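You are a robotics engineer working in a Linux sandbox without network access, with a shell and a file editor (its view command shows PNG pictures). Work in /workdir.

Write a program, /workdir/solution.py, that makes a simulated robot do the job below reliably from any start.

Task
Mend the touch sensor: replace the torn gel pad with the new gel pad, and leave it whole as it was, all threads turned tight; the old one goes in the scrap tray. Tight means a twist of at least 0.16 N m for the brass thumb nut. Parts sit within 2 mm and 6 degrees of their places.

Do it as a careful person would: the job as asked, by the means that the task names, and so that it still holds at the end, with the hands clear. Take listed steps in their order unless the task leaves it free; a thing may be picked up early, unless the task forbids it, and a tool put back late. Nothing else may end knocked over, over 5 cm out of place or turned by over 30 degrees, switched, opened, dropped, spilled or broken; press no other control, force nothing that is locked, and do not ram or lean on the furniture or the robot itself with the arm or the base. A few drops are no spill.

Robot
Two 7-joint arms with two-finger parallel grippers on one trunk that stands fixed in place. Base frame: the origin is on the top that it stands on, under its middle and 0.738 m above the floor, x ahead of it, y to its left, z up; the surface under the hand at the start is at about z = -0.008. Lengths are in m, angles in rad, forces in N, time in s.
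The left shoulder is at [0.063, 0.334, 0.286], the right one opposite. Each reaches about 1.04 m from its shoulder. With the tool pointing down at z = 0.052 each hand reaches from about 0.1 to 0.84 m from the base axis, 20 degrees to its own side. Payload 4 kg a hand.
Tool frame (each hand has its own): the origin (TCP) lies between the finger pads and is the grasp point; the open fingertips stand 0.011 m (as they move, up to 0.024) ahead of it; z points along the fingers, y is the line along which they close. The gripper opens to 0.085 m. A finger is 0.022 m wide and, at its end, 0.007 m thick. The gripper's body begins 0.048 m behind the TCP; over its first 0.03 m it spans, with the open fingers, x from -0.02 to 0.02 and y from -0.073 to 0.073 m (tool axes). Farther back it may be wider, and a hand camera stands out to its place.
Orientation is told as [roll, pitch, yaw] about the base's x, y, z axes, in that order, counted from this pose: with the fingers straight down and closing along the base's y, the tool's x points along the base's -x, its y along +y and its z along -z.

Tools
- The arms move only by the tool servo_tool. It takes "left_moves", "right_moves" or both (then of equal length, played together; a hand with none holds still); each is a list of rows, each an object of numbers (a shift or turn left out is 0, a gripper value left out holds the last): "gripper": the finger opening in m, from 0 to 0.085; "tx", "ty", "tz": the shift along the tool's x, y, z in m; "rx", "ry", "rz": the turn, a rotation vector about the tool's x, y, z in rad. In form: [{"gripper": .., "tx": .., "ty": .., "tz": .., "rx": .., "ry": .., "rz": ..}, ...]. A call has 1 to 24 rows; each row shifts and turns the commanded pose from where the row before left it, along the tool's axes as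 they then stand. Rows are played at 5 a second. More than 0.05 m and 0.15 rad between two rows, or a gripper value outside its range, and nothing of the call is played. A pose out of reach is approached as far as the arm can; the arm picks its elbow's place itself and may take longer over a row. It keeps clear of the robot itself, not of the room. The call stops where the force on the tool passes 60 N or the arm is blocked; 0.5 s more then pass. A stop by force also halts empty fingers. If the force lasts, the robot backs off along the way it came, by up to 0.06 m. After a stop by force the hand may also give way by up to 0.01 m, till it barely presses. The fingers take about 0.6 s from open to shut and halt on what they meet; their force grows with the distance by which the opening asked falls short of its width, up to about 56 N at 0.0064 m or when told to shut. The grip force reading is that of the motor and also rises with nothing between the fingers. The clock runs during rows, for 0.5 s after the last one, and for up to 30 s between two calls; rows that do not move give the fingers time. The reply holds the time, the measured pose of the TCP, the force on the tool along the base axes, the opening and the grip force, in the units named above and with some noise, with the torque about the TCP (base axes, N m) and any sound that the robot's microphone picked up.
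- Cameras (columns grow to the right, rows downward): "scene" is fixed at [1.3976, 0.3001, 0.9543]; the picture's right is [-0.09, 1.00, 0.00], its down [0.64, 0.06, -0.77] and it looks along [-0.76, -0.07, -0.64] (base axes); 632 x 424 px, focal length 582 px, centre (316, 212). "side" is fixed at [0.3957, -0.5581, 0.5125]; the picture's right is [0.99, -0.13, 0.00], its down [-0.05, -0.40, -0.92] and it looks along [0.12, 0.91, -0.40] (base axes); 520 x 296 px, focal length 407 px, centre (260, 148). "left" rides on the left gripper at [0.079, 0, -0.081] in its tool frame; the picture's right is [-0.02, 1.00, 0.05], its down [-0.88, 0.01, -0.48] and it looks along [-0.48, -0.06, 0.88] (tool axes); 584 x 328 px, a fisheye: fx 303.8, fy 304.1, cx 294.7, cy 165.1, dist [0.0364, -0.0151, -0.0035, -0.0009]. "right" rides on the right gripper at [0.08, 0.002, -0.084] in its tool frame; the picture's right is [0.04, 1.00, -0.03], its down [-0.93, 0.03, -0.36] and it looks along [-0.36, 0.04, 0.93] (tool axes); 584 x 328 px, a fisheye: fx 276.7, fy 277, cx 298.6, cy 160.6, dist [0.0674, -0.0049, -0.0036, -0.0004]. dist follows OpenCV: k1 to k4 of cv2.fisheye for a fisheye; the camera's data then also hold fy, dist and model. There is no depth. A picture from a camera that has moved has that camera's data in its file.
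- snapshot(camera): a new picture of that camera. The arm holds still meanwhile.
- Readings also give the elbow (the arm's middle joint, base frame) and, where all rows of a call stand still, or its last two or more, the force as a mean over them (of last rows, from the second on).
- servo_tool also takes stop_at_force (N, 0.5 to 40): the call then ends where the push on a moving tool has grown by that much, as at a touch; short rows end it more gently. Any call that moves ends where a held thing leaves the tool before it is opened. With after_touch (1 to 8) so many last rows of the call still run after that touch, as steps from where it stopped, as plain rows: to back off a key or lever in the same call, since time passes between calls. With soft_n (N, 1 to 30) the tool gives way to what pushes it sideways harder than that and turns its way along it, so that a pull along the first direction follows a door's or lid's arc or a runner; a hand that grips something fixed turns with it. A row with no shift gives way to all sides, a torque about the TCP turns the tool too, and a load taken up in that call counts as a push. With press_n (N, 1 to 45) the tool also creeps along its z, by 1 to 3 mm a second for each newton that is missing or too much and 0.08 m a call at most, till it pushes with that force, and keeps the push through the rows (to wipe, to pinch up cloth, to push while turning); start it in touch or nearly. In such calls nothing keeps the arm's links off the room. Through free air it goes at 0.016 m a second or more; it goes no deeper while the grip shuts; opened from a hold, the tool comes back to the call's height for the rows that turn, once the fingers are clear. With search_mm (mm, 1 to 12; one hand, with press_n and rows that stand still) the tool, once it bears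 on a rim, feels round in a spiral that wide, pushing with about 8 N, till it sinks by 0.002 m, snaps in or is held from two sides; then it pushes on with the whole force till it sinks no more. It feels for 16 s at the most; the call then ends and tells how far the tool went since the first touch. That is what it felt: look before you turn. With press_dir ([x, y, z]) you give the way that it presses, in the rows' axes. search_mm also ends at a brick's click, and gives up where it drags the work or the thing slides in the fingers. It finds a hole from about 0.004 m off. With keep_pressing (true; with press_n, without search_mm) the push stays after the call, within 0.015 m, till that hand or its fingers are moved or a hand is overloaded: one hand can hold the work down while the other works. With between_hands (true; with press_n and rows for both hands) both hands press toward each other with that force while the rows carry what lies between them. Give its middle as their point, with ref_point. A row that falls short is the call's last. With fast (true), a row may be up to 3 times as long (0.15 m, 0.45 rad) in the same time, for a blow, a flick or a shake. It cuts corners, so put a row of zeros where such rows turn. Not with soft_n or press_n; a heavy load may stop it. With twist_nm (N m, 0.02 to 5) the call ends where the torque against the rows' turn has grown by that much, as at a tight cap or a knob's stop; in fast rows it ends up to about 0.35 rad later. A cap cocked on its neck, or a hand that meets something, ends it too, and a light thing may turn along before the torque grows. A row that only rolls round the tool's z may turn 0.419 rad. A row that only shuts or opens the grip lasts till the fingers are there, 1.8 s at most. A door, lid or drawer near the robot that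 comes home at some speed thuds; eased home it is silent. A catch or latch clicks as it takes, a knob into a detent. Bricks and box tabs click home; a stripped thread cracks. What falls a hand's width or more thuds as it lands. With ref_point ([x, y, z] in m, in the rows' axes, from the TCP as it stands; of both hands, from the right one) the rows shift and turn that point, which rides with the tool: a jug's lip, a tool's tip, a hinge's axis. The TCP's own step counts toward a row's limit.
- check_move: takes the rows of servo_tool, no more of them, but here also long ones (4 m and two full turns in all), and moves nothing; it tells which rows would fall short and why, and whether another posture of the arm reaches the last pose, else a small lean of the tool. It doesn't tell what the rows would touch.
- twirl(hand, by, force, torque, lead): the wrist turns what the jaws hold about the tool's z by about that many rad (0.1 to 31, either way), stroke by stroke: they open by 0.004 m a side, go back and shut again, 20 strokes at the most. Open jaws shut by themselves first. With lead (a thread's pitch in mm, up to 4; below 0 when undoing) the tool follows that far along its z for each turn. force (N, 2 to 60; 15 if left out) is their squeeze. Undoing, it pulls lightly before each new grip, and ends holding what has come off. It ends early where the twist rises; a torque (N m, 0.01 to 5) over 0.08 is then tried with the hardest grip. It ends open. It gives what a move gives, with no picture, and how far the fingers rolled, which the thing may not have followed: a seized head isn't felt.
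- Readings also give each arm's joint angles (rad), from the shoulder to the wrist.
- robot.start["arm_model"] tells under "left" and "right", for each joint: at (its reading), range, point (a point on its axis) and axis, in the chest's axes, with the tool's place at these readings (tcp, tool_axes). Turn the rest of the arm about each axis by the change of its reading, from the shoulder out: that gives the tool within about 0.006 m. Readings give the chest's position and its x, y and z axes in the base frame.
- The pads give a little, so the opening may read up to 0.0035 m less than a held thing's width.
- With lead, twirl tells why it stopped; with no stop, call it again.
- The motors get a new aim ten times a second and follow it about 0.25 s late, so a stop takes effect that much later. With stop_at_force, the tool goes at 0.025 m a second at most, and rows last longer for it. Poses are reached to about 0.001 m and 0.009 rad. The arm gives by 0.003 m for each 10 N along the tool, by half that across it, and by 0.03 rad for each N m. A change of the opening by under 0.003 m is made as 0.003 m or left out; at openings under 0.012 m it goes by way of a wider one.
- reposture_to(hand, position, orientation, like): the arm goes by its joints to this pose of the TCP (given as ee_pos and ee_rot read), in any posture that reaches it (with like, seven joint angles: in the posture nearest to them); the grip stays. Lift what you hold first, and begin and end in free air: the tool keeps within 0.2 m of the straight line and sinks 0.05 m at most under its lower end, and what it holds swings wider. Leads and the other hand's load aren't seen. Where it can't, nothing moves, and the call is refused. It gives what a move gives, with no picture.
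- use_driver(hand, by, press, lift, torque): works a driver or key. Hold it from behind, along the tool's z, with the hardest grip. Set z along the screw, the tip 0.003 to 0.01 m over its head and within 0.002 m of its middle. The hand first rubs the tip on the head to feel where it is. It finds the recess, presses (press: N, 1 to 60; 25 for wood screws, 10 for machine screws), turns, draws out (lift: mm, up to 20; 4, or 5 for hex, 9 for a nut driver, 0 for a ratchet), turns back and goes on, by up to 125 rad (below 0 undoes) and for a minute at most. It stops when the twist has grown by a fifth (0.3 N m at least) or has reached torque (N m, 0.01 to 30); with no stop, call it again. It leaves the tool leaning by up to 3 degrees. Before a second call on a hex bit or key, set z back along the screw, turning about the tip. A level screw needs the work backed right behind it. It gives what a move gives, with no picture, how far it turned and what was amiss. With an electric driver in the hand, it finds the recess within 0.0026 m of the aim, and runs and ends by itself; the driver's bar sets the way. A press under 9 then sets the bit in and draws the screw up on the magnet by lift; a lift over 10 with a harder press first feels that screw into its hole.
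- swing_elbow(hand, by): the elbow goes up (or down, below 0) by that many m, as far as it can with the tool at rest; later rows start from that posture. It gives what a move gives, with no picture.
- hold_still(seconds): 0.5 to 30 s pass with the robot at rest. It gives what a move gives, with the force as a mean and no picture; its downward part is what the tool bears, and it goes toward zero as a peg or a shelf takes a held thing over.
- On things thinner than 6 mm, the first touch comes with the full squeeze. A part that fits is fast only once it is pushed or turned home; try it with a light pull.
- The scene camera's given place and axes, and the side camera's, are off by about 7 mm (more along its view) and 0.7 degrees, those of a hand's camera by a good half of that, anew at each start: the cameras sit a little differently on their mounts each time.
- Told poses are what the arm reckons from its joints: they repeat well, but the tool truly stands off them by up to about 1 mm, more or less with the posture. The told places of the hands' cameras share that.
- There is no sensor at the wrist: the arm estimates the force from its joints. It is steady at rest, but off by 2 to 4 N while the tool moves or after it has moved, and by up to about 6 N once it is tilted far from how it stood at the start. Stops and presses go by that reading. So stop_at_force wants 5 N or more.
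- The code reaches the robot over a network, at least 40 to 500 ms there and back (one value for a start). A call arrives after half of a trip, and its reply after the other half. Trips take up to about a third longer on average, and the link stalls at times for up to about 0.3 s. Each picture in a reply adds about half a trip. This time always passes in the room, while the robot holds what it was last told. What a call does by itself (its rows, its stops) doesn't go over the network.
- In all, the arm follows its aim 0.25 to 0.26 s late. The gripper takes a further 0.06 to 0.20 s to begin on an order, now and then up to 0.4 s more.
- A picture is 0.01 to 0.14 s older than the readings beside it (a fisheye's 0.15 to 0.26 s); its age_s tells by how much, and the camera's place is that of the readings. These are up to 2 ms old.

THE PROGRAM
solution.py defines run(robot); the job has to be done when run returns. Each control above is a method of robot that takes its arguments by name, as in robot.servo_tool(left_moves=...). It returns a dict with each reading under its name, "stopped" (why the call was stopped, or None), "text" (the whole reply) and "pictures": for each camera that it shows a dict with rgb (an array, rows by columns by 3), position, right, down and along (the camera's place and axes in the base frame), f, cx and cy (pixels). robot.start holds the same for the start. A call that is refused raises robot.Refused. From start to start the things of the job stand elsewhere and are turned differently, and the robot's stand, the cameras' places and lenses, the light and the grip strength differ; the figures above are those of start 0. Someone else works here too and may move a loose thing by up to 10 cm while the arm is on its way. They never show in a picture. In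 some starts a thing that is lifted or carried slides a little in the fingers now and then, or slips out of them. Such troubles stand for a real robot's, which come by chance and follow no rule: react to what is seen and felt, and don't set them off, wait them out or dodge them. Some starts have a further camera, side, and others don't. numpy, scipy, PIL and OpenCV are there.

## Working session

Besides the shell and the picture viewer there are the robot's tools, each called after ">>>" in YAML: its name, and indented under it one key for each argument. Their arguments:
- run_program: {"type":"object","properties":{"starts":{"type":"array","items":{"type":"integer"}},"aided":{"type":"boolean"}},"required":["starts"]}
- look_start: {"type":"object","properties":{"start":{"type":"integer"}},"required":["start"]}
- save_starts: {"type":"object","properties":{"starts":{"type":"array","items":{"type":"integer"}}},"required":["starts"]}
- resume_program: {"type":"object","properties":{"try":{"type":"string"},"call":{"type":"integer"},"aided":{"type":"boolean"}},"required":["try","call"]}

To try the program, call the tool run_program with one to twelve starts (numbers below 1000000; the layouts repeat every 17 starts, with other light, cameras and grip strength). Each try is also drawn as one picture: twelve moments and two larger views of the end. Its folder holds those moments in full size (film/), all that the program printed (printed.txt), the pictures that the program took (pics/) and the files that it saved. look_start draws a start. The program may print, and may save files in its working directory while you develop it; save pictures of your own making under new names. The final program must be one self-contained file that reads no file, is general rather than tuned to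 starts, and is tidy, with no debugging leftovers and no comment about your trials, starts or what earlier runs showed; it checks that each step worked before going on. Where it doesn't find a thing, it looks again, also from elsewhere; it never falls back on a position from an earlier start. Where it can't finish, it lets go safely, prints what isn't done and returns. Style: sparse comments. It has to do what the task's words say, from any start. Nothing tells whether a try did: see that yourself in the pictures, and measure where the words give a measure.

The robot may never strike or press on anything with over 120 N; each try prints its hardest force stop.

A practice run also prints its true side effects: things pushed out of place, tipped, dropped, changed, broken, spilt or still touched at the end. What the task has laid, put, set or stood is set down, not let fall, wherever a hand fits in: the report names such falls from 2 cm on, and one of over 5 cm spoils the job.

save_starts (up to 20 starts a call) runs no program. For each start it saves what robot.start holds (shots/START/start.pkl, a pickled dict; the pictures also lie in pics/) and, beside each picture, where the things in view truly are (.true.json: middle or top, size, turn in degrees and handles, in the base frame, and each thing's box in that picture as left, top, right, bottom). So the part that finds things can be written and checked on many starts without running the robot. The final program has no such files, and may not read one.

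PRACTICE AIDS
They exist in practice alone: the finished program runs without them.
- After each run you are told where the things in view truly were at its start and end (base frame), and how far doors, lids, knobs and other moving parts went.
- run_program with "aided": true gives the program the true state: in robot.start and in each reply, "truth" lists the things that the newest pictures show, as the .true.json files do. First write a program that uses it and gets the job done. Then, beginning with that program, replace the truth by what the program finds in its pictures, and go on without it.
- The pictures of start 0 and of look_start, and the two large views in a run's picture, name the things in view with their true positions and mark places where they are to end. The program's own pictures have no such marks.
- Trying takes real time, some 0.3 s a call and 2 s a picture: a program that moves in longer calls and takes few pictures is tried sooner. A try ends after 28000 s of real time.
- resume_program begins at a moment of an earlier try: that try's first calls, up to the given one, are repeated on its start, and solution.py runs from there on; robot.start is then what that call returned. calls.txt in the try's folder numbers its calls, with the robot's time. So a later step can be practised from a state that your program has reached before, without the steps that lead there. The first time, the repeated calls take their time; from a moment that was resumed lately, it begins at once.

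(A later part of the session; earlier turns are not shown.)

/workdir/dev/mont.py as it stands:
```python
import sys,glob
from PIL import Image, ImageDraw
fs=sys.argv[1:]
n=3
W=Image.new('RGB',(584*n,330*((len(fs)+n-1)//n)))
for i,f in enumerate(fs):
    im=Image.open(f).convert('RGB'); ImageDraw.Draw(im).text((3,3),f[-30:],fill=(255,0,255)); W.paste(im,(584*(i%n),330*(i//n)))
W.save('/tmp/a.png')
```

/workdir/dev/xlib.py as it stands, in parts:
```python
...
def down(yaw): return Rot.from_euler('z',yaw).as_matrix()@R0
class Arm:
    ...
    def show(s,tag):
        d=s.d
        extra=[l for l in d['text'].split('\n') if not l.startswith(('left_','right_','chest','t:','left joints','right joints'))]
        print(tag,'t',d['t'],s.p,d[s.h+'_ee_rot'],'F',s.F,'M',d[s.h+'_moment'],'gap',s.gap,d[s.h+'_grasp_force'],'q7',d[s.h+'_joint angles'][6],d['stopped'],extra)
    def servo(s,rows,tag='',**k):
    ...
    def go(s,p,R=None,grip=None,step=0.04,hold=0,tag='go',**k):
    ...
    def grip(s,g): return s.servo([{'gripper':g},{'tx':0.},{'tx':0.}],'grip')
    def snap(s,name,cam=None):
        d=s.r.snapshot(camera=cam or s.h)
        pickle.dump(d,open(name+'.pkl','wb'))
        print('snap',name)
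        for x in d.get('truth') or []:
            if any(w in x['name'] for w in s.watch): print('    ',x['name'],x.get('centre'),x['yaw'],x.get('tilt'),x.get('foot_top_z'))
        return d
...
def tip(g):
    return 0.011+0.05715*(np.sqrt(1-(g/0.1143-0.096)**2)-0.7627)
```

>>> resume_program:
  try: "runs/002_start1"
  call: 34
  aided: true

```text
start 1: the program ran to its end; ended at 425 s after 49 calls; force stops 0; side effects: none; picture: runs/003_start1/film.png
truly, at the start (base frame, m): new gel pad middle [0.652, 0.484, 0.007], turned 101.0 degrees; dust hood middle [0.554, 0.3, 0.078], turned 48.0 degrees; scrap tray top [0.421, 0.086, -0.002], turned 47.0 degrees; leaflet middle [0.385, 0.497, 0.132], turned 57.0 degrees; scrap tray middle [0.421, 0.086, 0.008], turned 47.0 degrees
truly, at the end (base frame, m): new gel pad middle [0.652, 0.484, 0.007], turned 101.0 degrees; light ring middle [0.554, 0.3, 0.057], turned 48.0 degrees; clamp plate middle [0.554, 0.3, 0.065], turned 48.0 degrees; brass thumb nut middle [0.708, 0.335, 0.002], turned 52.0 degrees; brass thumb nut middle [0.663, 0.377, 0.002], turned -18.0 degrees; dust hood middle [0.664, 0.227, 0.029], turned 48.0 degrees; torn gel pad middle [0.554, 0.3, 0.061], turned 48.0 degrees; scrap tray top [0.421, 0.086, -0.002], turned 47.0 degrees; leaflet middle [0.385, 0.497, 0.132], turned 57.0 degrees; scrap tray middle [0.421, 0.086, 0.008], turned 47.0 degrees
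t_top_z': [0.049, 0.073]}, {'name': 'scrap tray', 'top': [0.421, 0.086, -0.002], 'size': [0.135, 0.098], 'yaw': 47.0}, {'name': 'scrap tray', 'centre': [0.421, 0.086, 0.008], 'size': [0.151, 0.115, 0.028], 'yaw': 47.0, 'tilt': 0, 'foot_top_z': [-0.006, 0.022]}, {'name': 'leaflet', 'centre': [0.385, 0.497, 0.132], 'size': [0.435, 0.199, 0.275], 'yaw': 57.0, 'tilt': 0, 'foot_top_z': [-0.006, 0.269]}]), ('pictures', {})]
snap n1b2
     brass thumb nut [0.527, 0.27, 0.087] -178.0 1 [0.079, 0.095]
     brass thumb nut [0.663, 0.377, 0.002] -18.0 0 [-0.006, 0.01]
go [0.5256 0.2695 0.1403] t 410.6 [0.5258 0.2694 0.1405] [0.007, -0.01, -0.03] F [-1.9  0.4  0. ] M [-0.03, -0.19, -0.18] gap 0.0224 46.7 q7 -2.705 None []
snap n1c
     brass thumb nut [0.527, 0.269, 0.117] -178.0 1 [0.109, 0.125]
     brass thumb nut [0.663, 0.377, 0.002] -18.0 0 [-0.006, 0.01]
go [0.7082 0.3367 0.1405] t 415.1 [0.7075 0.3379 0.1403] [0.0, 0.002, -2.301] F [-1.5 -1.3 -0.2] M [0.2, -0.18, -0.02] gap 0.0224 47.0 q7 -0.709 None []
go [0.7082 0.3367 0.035 ] t 416.4 [0.7086 0.3358 0.0355] [0.002, 0.002, -2.301] F [-2.6 -0.4 -0.8] M [0.01, -0.34, -0.05] gap 0.0224 46.9 q7 -0.693 None []
snap n1d
     brass thumb nut [0.707, 0.335, 0.012] 52.0 1 [0.004, 0.02]
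     brass thumb nut [0.663, 0.377, 0.002] -18.0 0 [-0.006, 0.01]
go [0.7082 0.3367 0.01  ] t 419.0 [0.7084 0.3361 0.0252] [0.0, 0.002, -2.301] F [-2.1 -0.2  2.2] M [0.01, -0.24, 0.05] gap 0.0224 46.7 q7 -0.691 stopped in row 8 (left hand): the force on the tool changed by as much as was asked; the commanded pose now lies on the row's line, as far along as the tool got ["stopped in row 8 (left hand): the force on the tool changed by as much as was asked; the commanded pose now lies on the row's line, as far along as the tool got"]
grip t 420.7 [0.7084 0.3361 0.0252] [0.0, 0.002, -2.301] F [-1.9  0.   1.7] M [0.0, -0.23, 0.04] gap 0.0404 0.0 q7 -0.691 None []
go [0.7082 0.3367 0.14  ] t 422.7 [0.7082 0.3373 0.1394] [-0.002, -0.002, -2.309] F [-0.1  0.6  1.6] M [-0.06, -0.08, -0.06] gap 0.0404 0.1 q7 -0.707 None []
snap n1e
     brass thumb nut [0.708, 0.335, 0.002] 52.0 0 [-0.006, 0.01]
     brass thumb nut [0.663, 0.377, 0.002] -18.0 0 [-0.006, 0.01]
go [0.5543 0.3003 0.12  ] t 424.9 [0.5544 0.2995 0.1204] [0.0, -0.002, -2.3] F [-1.  -1.7  0.2] M [0.29, -0.15, -0.03] gap 0.0752 0.1 q7 -0.726 None []
snap p0
     brass thumb nut [0.708, 0.335, 0.002] 52.0 0 [-0.006, 0.01]
     brass thumb nut [0.663, 0.377, 0.002] -18.0 0 [-0.006, 0.01]
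```

```bash
cd /workdir/runs/003_start1; grep -v "^\[(" printed.txt | sed 's/the force on the tool changed by as much as was asked; the commanded pose now lies on the row.s line, as far along as the tool got/TOUCH/g' | cut -c1-700 | head -75; tail -1 calls.txt; ls pics/*.png; python ../../dev/mont.py $(ls pics/*left.png | tail -12)
```

```text
go [0.6636 0.3768 0.15  ] t 53.8 [0.6631 0.3767 0.1491] [-0.002, -0.004, -2.307] F [-0.7 -0.3  0.4] M [-0.02, -0.09, 0.03] gap 0.0852 0.0 q7 -0.81 None []
go [0.6636 0.3768 0.028 ] t 55.9 [0.6639 0.3772 0.0284] [-0.002, 0.0, -2.297] F [-0.5  0.6  1.3] M [-0.11, -0.19, 0.01] gap 0.0 37.7 q7 -0.84 None []
go [0.6636 0.3768 0.    ] t 58.2 [0.664  0.3768 0.0184] [-0.002, 0.0, -2.306] F [-1.1  0.7  2.8] M [-0.07, 0.0, 0.05] gap 0.0 37.9 q7 -0.833 stopped in row 8 (left hand): TOUCH ["stopped in row 8 (left hand): TOUCH"]
touch 0.0 0.024399999999999998 0.024297738235929144
go [0.6636 0.3768 0.035 ] t 59.1 [0.6634 0.3767 0.0343] [-0.002, 0.0, -2.306] F [0.3 0.1 0.4] M [-0.03, 0.04, -0.04] gap 0.0 37.4 q7 -0.831 None []
go [0.6636 0.3768 0.028 ] t 60.6 [0.6639 0.377  0.0283] [0.006, 0.005, -2.298] F [-0.2 -0.1  2. ] M [-0.01, -0.03, -0.07] gap 0.0532 0.1 q7 -0.836 None []
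go [0.6636 0.3768 0.    ] t 63.4 [0.6634 0.3771 0.0149] [0.002, 0.004, -2.299] F [-1.2 -0.1  3. ] M [0.02, 0.09, 0.02] gap 0.0536 0.2 q7 -0.836 stopped in row 11 (left hand): TOUCH ["stopped in row 11 (left hand): TOUCH"]
touch 0.053 0.020900000000000002 0.020558201141420054
go [0.6636 0.3768 0.035 ] t 64.3 [0.664  0.3762 0.035 ] [0.004, -0.009, -2.307] F [-0.9 -0.1  1.2] M [0.04, -0.18, -0.09] gap 0.0532 0.1 q7 -0.82 None []
go [0.6636 0.3768 0.028 ] t 65.8 [0.6641 0.3775 0.0281] [-0.003, -0.002, -2.307] F [-2.5 -0.2  1.7] M [0.04, -0.32, 0.05] gap 0.0852 0.2 q7 -0.826 None []
go [0.6636 0.3768 0.    ] t 69.5 [0.6632 0.3768 0.0052] [0.002, 0.004, -2.299] F [-2.2 -0.3  3.1] M [0.16, -0.21, 0.05] gap 0.0852 0.2 q7 -0.834 stopped in row 15 (left hand): TOUCH ["stopped in row 15 (left hand): TOUCH"]
touch 0.085 0.0112 0.010956108132341092
go [0.6636 0.3768 0.035 ] t 70.5 [0.6633 0.377  0.0359] [0.002, 0.004, -2.305] F [-0.8  0.3  1.7] M [-0.11, -0.05, -0.08] gap 0.0852 0.1 q7 -0.822 None []
go [0.6636 0.3768 0.14  ] t 71.8 [0.6634 0.3758 0.1398] [-0.005, -0.002, -2.307] F [-0.8 -0.2  0.6] M [0.07, -0.11, -0.07] gap 0.0852 0.1 q7 -0.808 None []
go [0.5817 0.3308 0.14  ] t 73.7 [0.5822 0.3311 0.1397] [-0.002, 0.002, -2.304] F [-0.6 -0.2  0.5] M [0.06, 0.0, -0.08] gap 0.0364 0.1 q7 -0.894 None []
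go [0.5817 0.3308 0.0978] t 75.1 [0.5826 0.3309 0.0976] [-0.002, 0.0, -2.304] F [-1.6 -0.4  2.1] M [0.02, -0.1, -0.04] gap 0.0364 0.1 q7 -0.916 None []
snap n0a
     brass thumb nut [0.527, 0.27, 0.077] -130.0 0 [0.07, 0.085]
     brass thumb nut [0.582, 0.331, 0.078] -14.0 0 [0.07, 0.086]
twirl t 115.8 [0.5811 0.3301 0.0991] [0.004, -0.007, -2.307] F [-0.9 -0.2  1.6] M [0.03, 0.06, 0.05] gap 0.0344 0.2 q7 -0.805 None ['fingers rolled: -6.283', 'strokes: 4']
snap n0b0
     brass thumb nut [0.527, 0.27, 0.077] -130.0 0 [0.07, 0.085]
     brass thumb nut [0.582, 0.331, 0.079] -14.0 0 [0.071, 0.087]
twirl t 156.1 [0.5817 0.3311 0.0999] [0.014, -0.01, -2.313] F [-1.4 -0.3  0.3] M [0.0, -0.17, -0.05] gap 0.0344 0.2 q7 -0.735 None ['fingers rolled: -6.283', 'strokes: 4']
snap n0b1
     brass thumb nut [0.527, 0.27, 0.077] -130.0 0 [0.07, 0.085]
     brass thumb nut [0.582, 0.331, 0.08] -15.0 0 [0.072, 0.088]
twirl t 229.3 [0.5817 0.3307 0.1077] [-0.017, -0.002, 0.136] F [-1.5 -0.5 -0.6] M [0.06, -0.03, -0.14] gap 0.0224 46.7 q7 -2.744 it has come off its thread and is still held ['fingers rolled: -15.01', 'strokes: 6', 'stopped: it has come off its thread and is still held']
snap n0b2
     brass thumb nut [0.527, 0.27, 0.077] -130.0 0 [0.07, 0.085]
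     brass thumb nut [0.582, 0.33, 0.087] 122.0 2 [0.079, 0.096]
go [0.5817 0.3307 0.1377] t 231.1 [0.5813 0.3309 0.1376] [-0.017, -0.002, 0.136] F [-2.5  0.1 -0.3] M [-0.03, -0.28, -0.1] gap 0.0224 46.7 q7 -2.772 None []
snap n0c
     brass thumb nut [0.527, 0.27, 0.077] -130.0 0 [0.07, 0.085]
     brass thumb nut [0.581, 0.331, 0.117] 122.0 2 [0.109, 0.125]
go [0.6636 0.3768 0.1376] t 235.6 [0.6641 0.3768 0.1369] [0.0, -0.002, -2.299] F [-3.1 -1.2  1.5] M [0.07, -0.45, 0.07] gap 0.0224 46.7 q7 -0.649 None []
go [0.6636 0.3768 0.035 ] t 236.9 [0.664  0.3776 0.0355] [0.003, 0.002, -2.306] F [-0.4 -1.3  0.9] M [0.09, 0.11, -0.07] gap 0.0224 46.5 q7 -0.62 None []
snap n0d
     brass thumb nut [0.663, 0.377, 0.015] -18.0 1 [0.007, 0.023]
go [0.6636 0.3768 0.01  ] t 239.8 [0.6635 0.3768 0.0224] [0.002, 0.002, -2.306] F [ 0.7 -0.3  1.5] M [0.03, 0.14, -0.03] gap 0.0224 47.0 q7 -0.62 stopped in row 9 (left hand): TOUCH ["stopped in row 9 (left hand): TOUCH"]
grip t 241.3 [0.6624 0.3769 0.0225] [0.002, 0.002, -2.306] F [ 0.7 -0.1  1.3] M [0.09, 0.17, -0.08] gap 0.04 0.1 q7 -0.618 None []
go [0.6636 0.3768 0.14  ] t 242.7 [0.6646 0.376  0.1403] [0.0, 0.002, -2.305] F [-0.5 -0.2  1.5] M [-0.02, -0.08, 0.0] gap 0.04 0.2 q7 -0.646 None []
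snap n0e
     brass thumb nut [0.527, 0.27, 0.077] -130.0 0 [0.07, 0.085]
     brass thumb nut [0.663, 0.377, 0.002] -18.0 0 [-0.006, 0.01]
go [0.5269 0.2698 0.14  ] t 244.8 [0.5264 0.27   0.1401] [-0.002, 0.0, -2.304] F [ 0.1 -0.4  0.7] M [0.05, 0.02, -0.08] gap 0.036 0.1 q7 -0.829 None []
go [0.5269 0.2698 0.0978] t 246.3 [0.5271 0.2695 0.0979] [-0.004, -0.002, -2.304] F [-0.5  0.5  1.7] M [-0.03, -0.01, -0.06] gap 0.036 0.0 q7 -0.812 None []
snap n1a
     brass thumb nut [0.527, 0.27, 0.077] -130.0 0 [0.07, 0.085]
     brass thumb nut [0.663, 0.377, 0.002] -18.0 0 [-0.006, 0.01]
twirl t 320.6 [0.5275 0.2697 0.1017] [-0.009, -0.006, -0.036] F [-1.7 -1.3  0. ] M [0.14, -0.18, 0.0] gap 0.0344 0.0 q7 -2.646 None ['fingers rolled: -14.835', 'strokes: 6']
snap n1b0
     brass thumb nut [0.527, 0.27, 0.08] 0.0 0 [0.072, 0.088]
     brass thumb nut [0.663, 0.377, 0.002] -18.0 0 [-0.006, 0.01]
twirl t 390.2 [0.527  0.2697 0.105 ] [0.003, -0.01, 0.146] F [-1.9  0.2 -0.7] M [0.0, -0.28, -0.2] gap 0.0344 0.1 q7 -2.81 None ['fingers rolled: -12.741', 'strokes: 5']
snap n1b1
     brass thumb nut [0.527, 0.27, 0.082] 12.0 0 [0.074, 0.09]
twirl t 408.8 [0.5256 0.2695 0.1103] [0.007, -0.01, -0.03] F [-0.9 -0.2 -0.7] M [-0.01, -0.03, -0.1] gap 0.0224 47.2 q7 -2.67 it has come off its thread and is still held ['fingers rolled: -2.967', 'strokes: 2', 'stopped: it has come off its thread and is still held']
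snap n1b2
     brass thumb nut [0.527, 0.27, 0.087] -178.0 1 [0.079, 0.095]
     brass thumb nut [0.663, 0.377, 0.002] -18.0 0 [-0.006, 0.01]
go [0.5256 0.2695 0.1403] t 410.6 [0.5258 0.2694 0.1405] [0.007, -0.01, -0.03] F [-1.9  0.4  0. ] M [-0.03, -0.19, -0.18] gap 0.0224 46.7 q7 -2.705 None []
snap n1c
     brass thumb nut [0.527, 0.269, 0.117] -178.0 1 [0.109, 0.125]
     brass thumb nut [0.663, 0.377, 0.002] -18.0 0 [-0.006, 0.01]
go [0.7082 0.3367 0.1405] t 415.1 [0.7075 0.3379 0.1403] [0.0, 0.002, -2.301] F [-1.5 -1.3 -0.2] M [0.2, -0.18, -0.02] gap 0.0224 47.0 q7 -0.709 None []
go [0.7082 0.3367 0.035 ] t 416.4 [0.7086 0.3358 0.0355] [0.002, 0.002, -2.301] F [-2.6 -0.4 -0.8] M [0.01, -0.34, -0.05] gap 0.0224 46.9 q7 -0.693 None []
snap n1d
     brass thumb nut [0.707, 0.335, 0.012] 52.0 1 [0.004, 0.02]
     brass thumb nut [0.663, 0.377, 0.002] -18.0 0 [-0.006, 0.01]
go [0.7082 0.3367 0.01  ] t 419.0 [0.7084 0.3361 0.0252] [0.0, 0.002, -2.301] F [-2.1 -0.2  2.2] M [0.01, -0.24, 0.05] gap 0.0224 46.7 q7 -0.691 stopped in row 8 (left hand): TOUCH ["stopped in row 8 (left hand): TOUCH"]
grip t 420.7 [0.7084 0.3361 0.0252] [0.0, 0.002, -2.301] F [-1.9  0.   1.7] M [0.0, -0.23, 0.04] gap 0.0404 0.0 q7 -0.691 None []
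go [0.7082 0.3367 0.14  ] t 422.7 [0.7082 0.3373 0.1394] [-0.002, -0.002, -2.309] F [-0.1  0.6  1.6] M [-0.06, -0.08, -0.06] gap 0.0404 0.1 q7 -0.707 None []
snap n1e
     brass thumb nut [0.708, 0.335, 0.002] 52.0 0 [-0.006, 0.01]
83 425.1 s snapshot
pics/061_left.png
pics/064_left.png
pics/067_left.png
pics/070_left.png
pics/072_left.png
pics/075_left.png
pics/080_left.png
pics/083_left.png
pics/086_left.png
pics/089_left.png
pics/091_left.png
pics/093_left.png
pics/097_left.png
pics/101_left.png
pics/103_left.png
```

View /tmp/a.png

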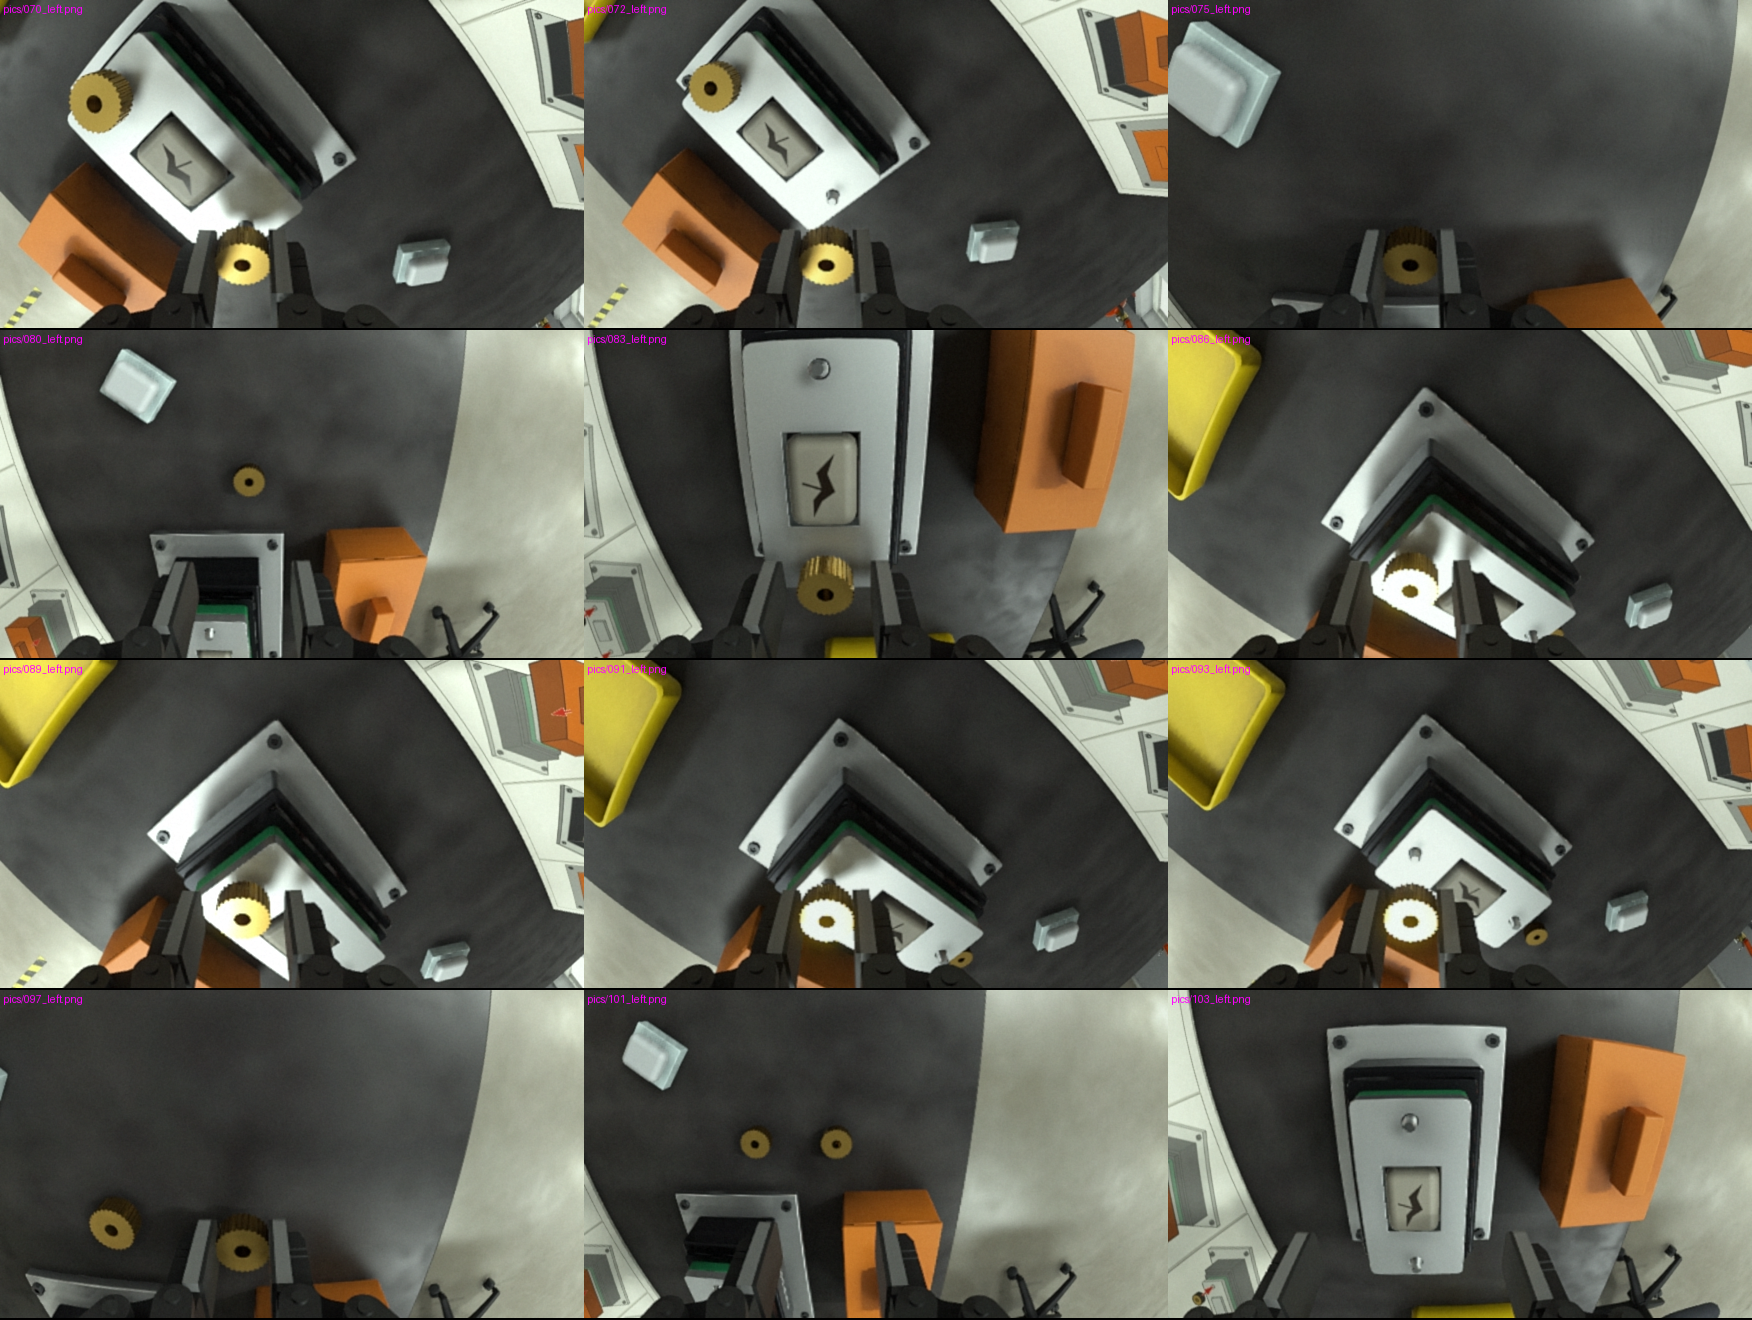

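```bash
cd /workdir; python - <<'EOF'
s=open('dev/xlib.py').read()
s=s.replace("d['stopped'],extra)","[e.replace('the force on the tool changed by as much as was asked','TOUCH').split('; the commanded')[0] for e in extra])")
open('dev/xlib.py','w').write(s)
EOF
cat > dev/x3.py <<'EOF'
def run(robot):
    a=Arm(robot,'left')
    c=np.array([0.5543,0.3003,0]); yaw=np.radians(48)-np.pi; z0=-0.006
    u=np.array([np.cos(yaw),np.sin(yaw),0]); v=np.array([-u[1],u[0],0]); Z=np.array([0,0,1.])
    R=down(yaw)
    for name,zt,q,w in (('plate',0.0625,c+0.135*u+0.09*v,0.053),('ring',0.054,c+0.135*u-0.02*v,0.053),('torn',0.055,np.array([0.421,0.086,0]),0.035)):
        a.watch=[name]
        a.go(c+0.11*Z,R,grip=w+0.014)
        a.go(c+(zt+tip(w))*Z,R,step=0.01,hold=1); a.snap(name+'a')
        a.grip(w-0.008); a.snap(name+'b')
        a.go(a.p+0.03*Z,step=0.003,hold=1); a.snap(name+'c')
        R2=R if name!='ring' else down(yaw+np.pi/2)
        a.go(q+a.p[2]*Z,R2)
        a.go(q+0.035*Z,R2); a.snap(name+'d')
        a.go(q+0.005*Z,R2,step=0.002,stop_at_force=6)
        a.grip(w+0.012)
        a.go(q+0.12*Z,R2); a.snap(name+'e')
        a.go(c+0.12*Z,R,grip=0.075,hold=1); a.snap(name+'f')
    a.go(c+0.085*Z+0.04*u,R,hold=1); a.snap('b1')
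    R2=down(yaw+np.pi/2)
    a.go(c+0.085*Z,R2,hold=1); a.snap('b2')
    a.go(c+0.12*Z,R,hold=1)
    R3=down(yaw-np.pi/2)@Rot.from_euler('y',-0.5).as_matrix()
    a.go(c+0.11*Z,R3,hold=1); a.snap('b3')
    a.go(c+0.12*Z,R,hold=1)
    print('.'*3000)
EOF
cat dev/xlib.py dev/x3.py > solution.py
```

```text
(no output)
```

>>> resume_program:
  try: "runs/003_start1"
  call: 83
  aided: true

```text
start 1: the program did not end by itself; ended at 36111 s after 6534 calls; force stops 0; side effects: ts pad torn is still touched; picture: runs/004_start1/film.png
truly, at the start (base frame, m): new gel pad middle [0.652, 0.484, 0.007], turned 101.0 degrees; dust hood middle [0.554, 0.3, 0.078], turned 48.0 degrees; scrap tray top [0.421, 0.086, -0.002], turned 47.0 degrees; leaflet middle [0.385, 0.497, 0.132], turned 57.0 degrees; scrap tray middle [0.421, 0.086, 0.008], turned 47.0 degrees
truly, at the end (base frame, m): new gel pad middle [0.652, 0.484, 0.007], turned 101.0 degrees; light ring middle [0.45, 0.213, -0.001], turned 138.0 degrees; clamp plate middle [0.532, 0.14, 0.014], turned 48.0 degrees; brass thumb nut middle [0.708, 0.335, 0.002], turned 52.0 degrees; brass thumb nut middle [0.663, 0.377, 0.002], turned -18.0 degrees; dust hood middle [0.664, 0.227, 0.029], turned 48.0 degrees; torn gel pad middle [0.436, 0.109, 0.077], turned 48.0 degrees; scrap tray top [0.42, 0.084, -0.002], turned 47.0 degrees; scrap tray middle [0.42, 0.084, 0.008], turned 47.0 degrees; leaflet middle [0.385, 0.497, 0.132], turned 57.0 degrees
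 0.086 0.005] t 36017.5 [0.4364 0.109  0.1053] [0.0, -0.001, -2.307] F [-3.1  0.   2.5] M [-0.16, -0.4, 0.12] gap 0.0256 6.2 q7 -1.201 []
go [0.421 0.086 0.005] t 36023.0 [0.4364 0.109  0.1053] [0.0, -0.001, -2.307] F [-3.1  0.   2.5] M [-0.17, -0.41, 0.12] gap 0.0256 6.5 q7 -1.201 []
go [0.421 0.086 0.005] t 36028.5 [0.4364 0.109  0.1053] [0.0, -0.001, -2.307] F [-3.1  0.   2.4] M [-0.16, -0.4, 0.13] gap 0.0256 6.7 q7 -1.201 []
go [0.421 0.086 0.005] t 36034.0 [0.4364 0.109  0.1053] [0.0, -0.001, -2.307] F [-3.   0.1  2.5] M [-0.17, -0.4, 0.12] gap 0.0256 6.7 q7 -1.201 []
go [0.421 0.086 0.005] t 36039.4 [0.4364 0.109  0.1053] [0.0, -0.001, -2.307] F [-3.   0.1  2.5] M [-0.16, -0.41, 0.13] gap 0.0256 6.8 q7 -1.201 []
go [0.421 0.086 0.005] t 36044.9 [0.4364 0.109  0.1053] [0.0, -0.001, -2.307] F [-3.1  0.1  2.4] M [-0.17, -0.41, 0.12] gap 0.0256 6.3 q7 -1.201 []
go [0.421 0.086 0.005] t 36050.4 [0.4364 0.109  0.1053] [0.0, -0.001, -2.307] F [-3.   0.   2.5] M [-0.16, -0.4, 0.13] gap 0.0256 6.7 q7 -1.201 []
go [0.421 0.086 0.005] t 36055.9 [0.4364 0.109  0.1053] [0.0, -0.001, -2.307] F [-3.   0.   2.5] M [-0.16, -0.4, 0.12] gap 0.0256 7.3 q7 -1.201 []
go [0.421 0.086 0.005] t 36061.4 [0.4364 0.109  0.1053] [0.0, -0.001, -2.307] F [-3.1  0.   2.5] M [-0.17, -0.41, 0.13] gap 0.0256 6.8 q7 -1.201 []
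go [0.421 0.086 0.005] t 36066.9 [0.4364 0.109  0.1053] [0.0, -0.001, -2.307] F [-3.1  0.   2.4] M [-0.17, -0.41, 0.12] gap 0.0256 6.6 q7 -1.201 []
go [0.421 0.086 0.005] t 36072.4 [0.4364 0.109  0.1053] [0.0, -0.001, -2.307] F [-3.1  0.   2.5] M [-0.17, -0.41, 0.11] gap 0.0256 5.8 q7 -1.201 []
go [0.421 0.086 0.005] t 36077.9 [0.4364 0.109  0.1053] [0.0, -0.001, -2.307] F [-3.1  0.   2.4] M [-0.18, -0.42, 0.12] gap 0.0256 6.1 q7 -1.201 []
go [0.421 0.086 0.005] t 36083.4 [0.4364 0.109  0.1053] [0.0, -0.001, -2.307] F [-3.1  0.   2.5] M [-0.15, -0.41, 0.12] gap 0.0256 5.4 q7 -1.201 []
go [0.421 0.086 0.005] t 36088.8 [0.4364 0.109  0.1053] [0.0, -0.001, -2.307] F [-3.1 -0.1  2.5] M [-0.16, -0.41, 0.11] gap 0.0256 6.6 q7 -1.201 []
go [0.421 0.086 0.005] t 36094.3 [0.4364 0.109  0.1053] [0.0, -0.001, -2.307] F [-3.1 -0.1  2.4] M [-0.16, -0.41, 0.12] gap 0.0256 6.3 q7 -1.201 []
go [0.421 0.086 0.005] t 36099.8 [0.4364 0.109  0.1053] [0.0, -0.001, -2.307] F [-3.1  0.   2.5] M [-0.16, -0.42, 0.11] gap 0.0256 7.0 q7 -1.201 []
go [0.421 0.086 0.005] t 36105.3 [0.4364 0.109  0.1053] [0.0, -0.001, -2.307] F [-3.1 -0.1  2.5] M [-0.16, -0.4, 0.1] gap 0.0256 6.1 q7 -1.201 []
```

```bash
cd /workdir/runs/004_start1; grep -v "^\.\.\." printed.txt | cut -c1-260 | grep -v "^snap" | grep -E "^ |grip|TOUCH|heard|stop"; tail -1 calls.txt; python ../../dev/mont.py $(ls pics/*left.png | tail -21 | sed -n '2p;4p;5p;6p;8p;10p;11p;12p;14p;16p;17p;18p;19p;20p;21p')
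```

```text
     clamp plate [0.554, 0.3, 0.065] 48.0 0 [0.061, 0.069]
grip t 430.7 [0.5541 0.3002 0.0833] [0.0, -0.002, -2.309] F [-0.7 -1.9  1.4] M [0.27, -0.23, -0.03] gap 0.0532 45.9 q7 -0.702 []
     clamp plate [0.554, 0.3, 0.065] 48.0 0 [0.061, 0.069]
     clamp plate [0.555, 0.3, 0.094] 48.0 0 [0.09, 0.098]
     clamp plate [0.532, 0.14, 0.021] 48.0 8 [0.01, 0.032]
go [0.5309 0.1398 0.005 ] t 439.4 [0.5319 0.1398 0.0306] [0.01, 0.0, -2.3] F [ 0.7 -1.5  2.7] M [0.25, 0.11, 0.08] gap 0.0532 46.3 q7 -1.007 ['stopped in row 7 (left hand): TOUCH']
grip t 441.0 [0.5309 0.1397 0.0306] [0.004, 0.007, -2.3] F [ 0.7 -1.4  1.6] M [0.25, 0.11, 0.09] gap 0.0652 0.0 q7 -1.016 []
     clamp plate [0.531, 0.14, 0.014] 48.0 18 [-0.006, 0.034]
     clamp plate [0.531, 0.14, 0.014] 48.0 18 [-0.006, 0.034]
     light ring [0.554, 0.3, 0.057] 48.0 0 [0.052, 0.061]
grip t 450.0 [0.5549 0.3004 0.0747] [-0.002, -0.002, -2.302] F [-0.2 -0.9  3.7] M [0.11, 0.08, 0.03] gap 0.0532 46.4 q7 -0.703 []
     light ring [0.555, 0.3, 0.057] 48.0 0 [0.052, 0.061]
     light ring [0.555, 0.3, 0.086] 48.0 0 [0.081, 0.091]
     light ring [0.45, 0.213, 0.017] 138.0 0 [0.012, 0.022]
go [0.4491 0.2134 0.005 ] t 461.1 [0.45   0.2134 0.0174] [0.0, 0.0, -0.731] F [-1.8 -0.2  2.6] M [-0.02, -0.25, -0.01] gap 0.0532 46.0 q7 -2.04 ['stopped in row 12 (left hand): TOUCH']
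grip t 462.6 [0.45   0.2134 0.0173] [0.0, 0.0, -0.731] F [-1.8 -0.2  2. ] M [0.03, -0.25, -0.04] gap 0.0652 0.0 q7 -2.04 []
     light ring [0.45, 0.213, -0.001] 138.0 0 [-0.006, 0.004]
     light ring [0.45, 0.213, -0.001] 138.0 0 [-0.006, 0.004]
     torn gel pad [0.554, 0.3, 0.061] 48.0 0 [0.049, 0.073]
grip t 472.7 [0.5538 0.3001 0.0788] [0.003, 0.001, -2.309] F [-1.7  1.3  1.6] M [-0.31, -0.24, 0.02] gap 0.0348 45.9 q7 -0.689 []
     torn gel pad [0.554, 0.3, 0.061] 48.0 0 [0.049, 0.073]
     torn gel pad [0.554, 0.3, 0.091] 48.0 0 [0.078, 0.103]
     torn gel pad [0.436, 0.11, 0.084] 48.0 2 [0.071, 0.097]
6617 36110.8 s servo_tool
```

View /tmp/a.png

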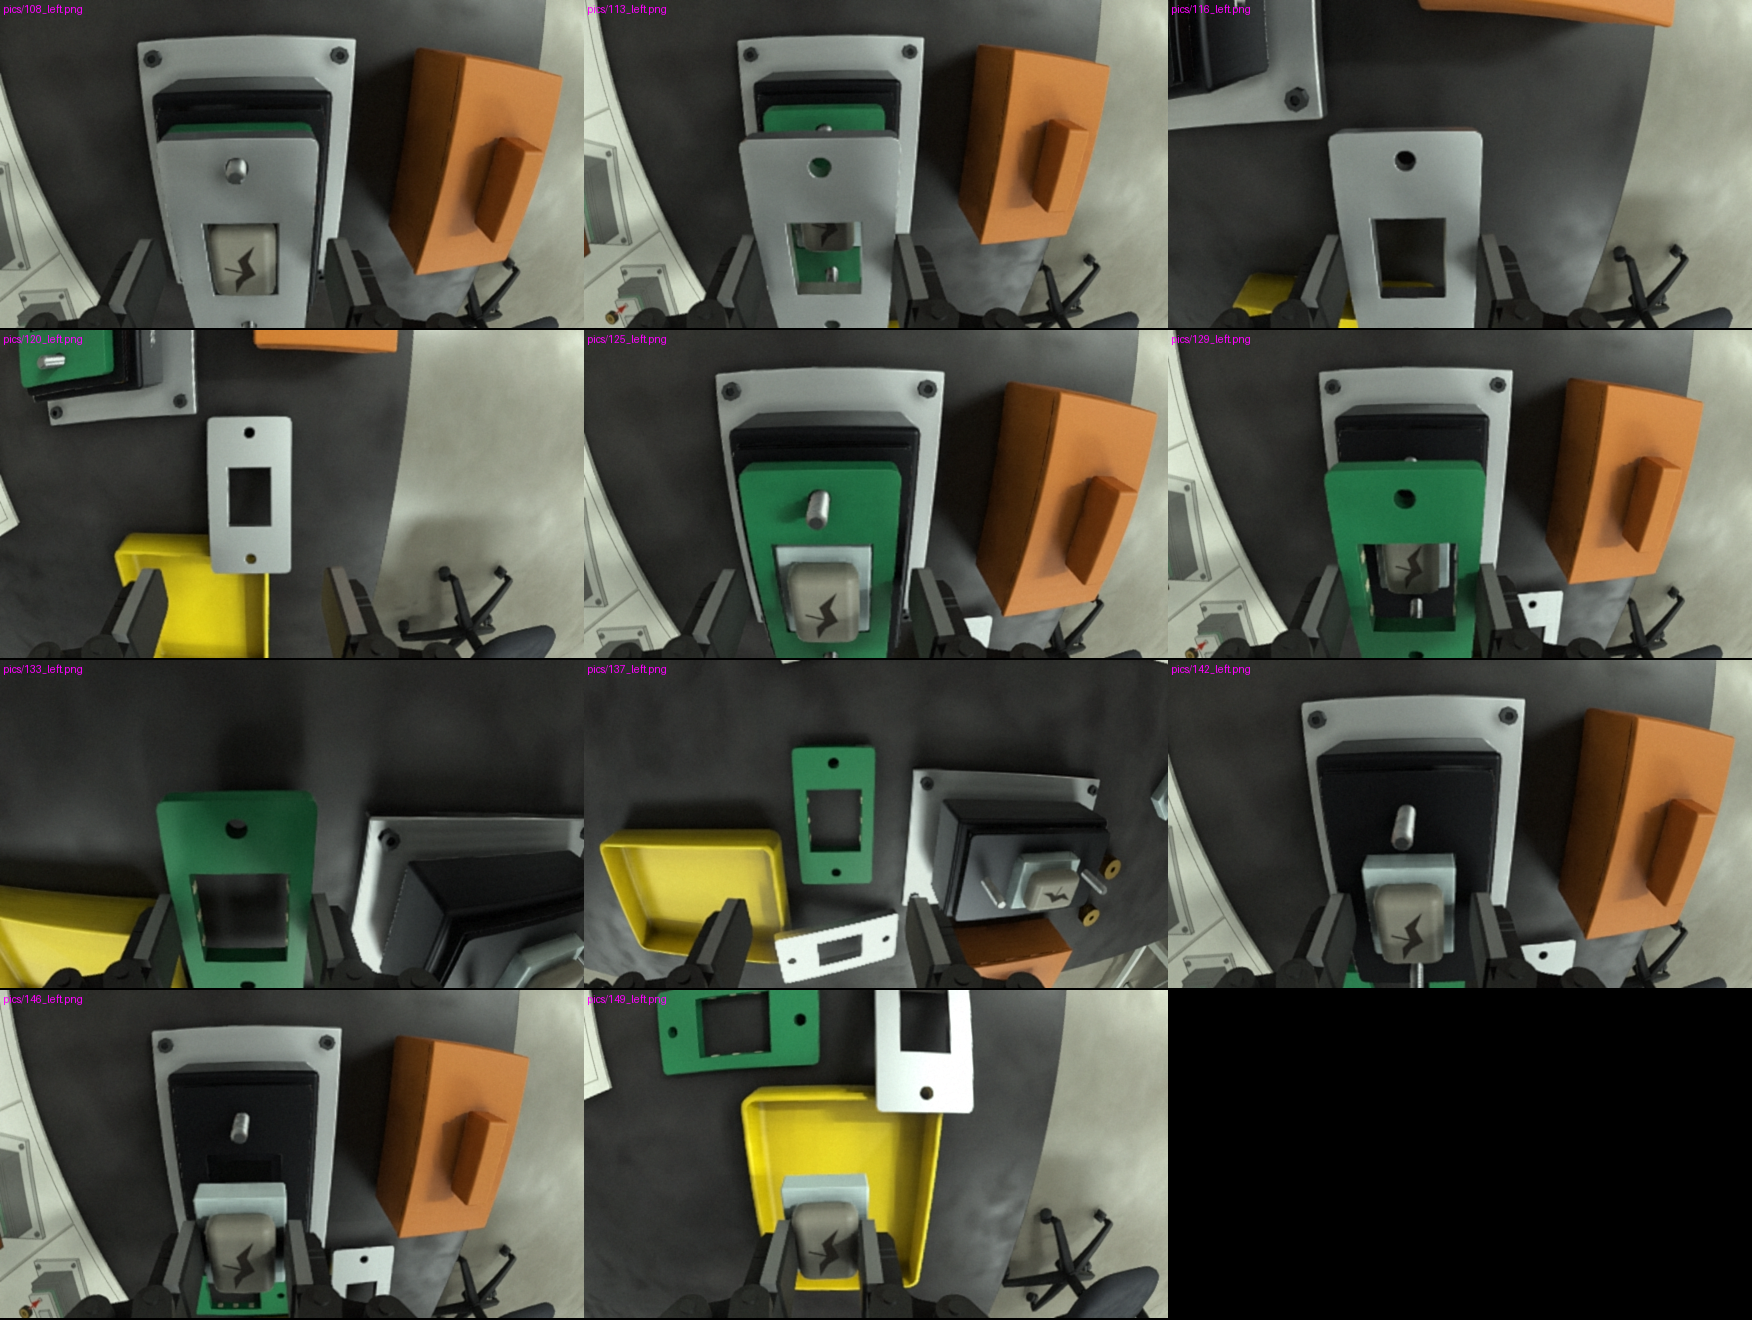

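```bash
cd /workdir/runs/004_start1; grep -n "tornc" printed.txt; sed -n '/tornb/,+14p' printed.txt | cut -c1-500; sed -n '125,140p' calls.txt; grep -v "\[\]$" printed.txt | grep "^go" | tail -5 | cut -c1-400; rm -f /tmp/b.png; cp film.png /tmp/b.png
```

```text
53:snap tornc
snap tornb
     torn gel pad [0.554, 0.3, 0.061] 48.0 0 [0.049, 0.073]
go [0.5538 0.3001 0.1088] t 475.9 [0.5542 0.3001 0.1086] [0.005, 0.001, -2.309] F [-2.2 -0.3 -0.7] M [-0.1, -0.23, -0.27] gap 0.0348 45.4 q7 -0.703 []
snap tornc
     torn gel pad [0.554, 0.3, 0.091] 48.0 0 [0.078, 0.103]
go [0.421  0.086  0.1086] t 478.2 [0.4361 0.1095 0.1087] [-0.002, 0.0, -2.307] F [-0.3  0.6  0.7] M [-0.02, -0.06, -0.05] gap 0.0256 7.0 q7 -1.166 ['left hand out of reach, approached as far as the arm can: row 7 (row 7: the arm would meet the other arm; short by 0.029 m and 0.0 rad)']
go [0.421 0.086 0.035] t 479.1 [0.4363 0.1099 0.1089] [0.0, -0.001, -2.307] F [-0.3  0.6  0.7] M [-0.01, -0.06, -0.04] gap 0.0256 6.9 q7 -1.164 ['left hand out of reach, approached as far as the arm can: row 1 (row 1: the arm would meet the other arm; short by 0.039 m and 0.0 rad)']
snap tornd
     torn gel pad [0.436, 0.11, 0.084] 48.0 2 [0.071, 0.097]
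go [0.421 0.086 0.005] t 484.9 [0.4364 0.109  0.1053] [0.0, -0.001, -2.307] F [-1.   0.2  1. ] M [-0.04, -0.02, -0.02] gap 0.0256 6.5 q7 -1.201 []
go [0.421 0.086 0.005] t 490.4 [0.4364 0.109  0.1053] [0.0, -0.001, -2.307] F [-1.1  0.2  1. ] M [-0.05, -0.02, -0.01] gap 0.0256 6.6 q7 -1.201 []
go [0.421 0.086 0.005] t 495.9 [0.4364 0.109  0.1053] [0.0, -0.001, -2.307] F [-1.1  0.2  1.1] M [-0.05, -0.02, -0.01] gap 0.0256 7.2 q7 -1.201 []
go [0.421 0.086 0.005] t 501.4 [0.4364 0.109  0.1053] [0.0, -0.001, -2.307] F [-1.1  0.2  1.1] M [-0.04, -0.04, 0.0] gap 0.0256 6.6 q7 -1.201 []
go [0.421 0.086 0.005] t 506.9 [0.4364 0.109  0.1053] [0.0, -0.001, -2.307] F [-1.1  0.1  1.1] M [-0.04, -0.03, -0.01] gap 0.0256 6.4 q7 -1.201 []
go [0.421 0.086 0.005] t 512.3 [0.4364 0.109  0.1053] [0.0, -0.001, -2.307] F [-1.1  0.2  1.1] M [-0.05, -0.04, -0.01] gap 0.0256 7.3 q7 -1.201 []
125 479.3 s snapshot
126 484.9 s servo_tool
127 490.4 s servo_tool
128 495.9 s servo_tool
129 501.4 s servo_tool
130 506.9 s servo_tool
131 512.3 s servo_tool
132 517.8 s servo_tool
133 523.3 s servo_tool
134 528.8 s servo_tool
135 534.2 s servo_tool
136 539.8 s servo_tool
137 545.2 s servo_tool
138 550.7 s servo_tool
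139 556.2 s servo_tool
140 561.7 s servo_tool
go [0.5309 0.1398 0.005 ] t 439.4 [0.5319 0.1398 0.0306] [0.01, 0.0, -2.3] F [ 0.7 -1.5  2.7] M [0.25, 0.11, 0.08] gap 0.0532 46.3 q7 -1.007 ['stopped in row 7 (left hand): TOUCH']
go [0.4491 0.2134 0.005 ] t 461.1 [0.45   0.2134 0.0174] [0.0, 0.0, -0.731] F [-1.8 -0.2  2.6] M [-0.02, -0.25, -0.01] gap 0.0532 46.0 q7 -2.04 ['stopped in row 12 (left hand): TOUCH']
go [0.421  0.086  0.1086] t 478.2 [0.4361 0.1095 0.1087] [-0.002, 0.0, -2.307] F [-0.3  0.6  0.7] M [-0.02, -0.06, -0.05] gap 0.0256 7.0 q7 -1.166 ['left hand out of reach, approached as far as the arm can: row 7 (row 7: the arm would meet the other arm; short by 0.029 m and 0.0 rad)']
go [0.421 0.086 0.035] t 479.1 [0.4363 0.1099 0.1089] [0.0, -0.001, -2.307] F [-0.3  0.6  0.7] M [-0.01, -0.06, -0.04] gap 0.0256 6.9 q7 -1.164 ['left hand out of reach, approached as far as the arm can: row 1 (row 1: the arm would meet the other arm; short by 0.039 m and 0.0 rad)']
```

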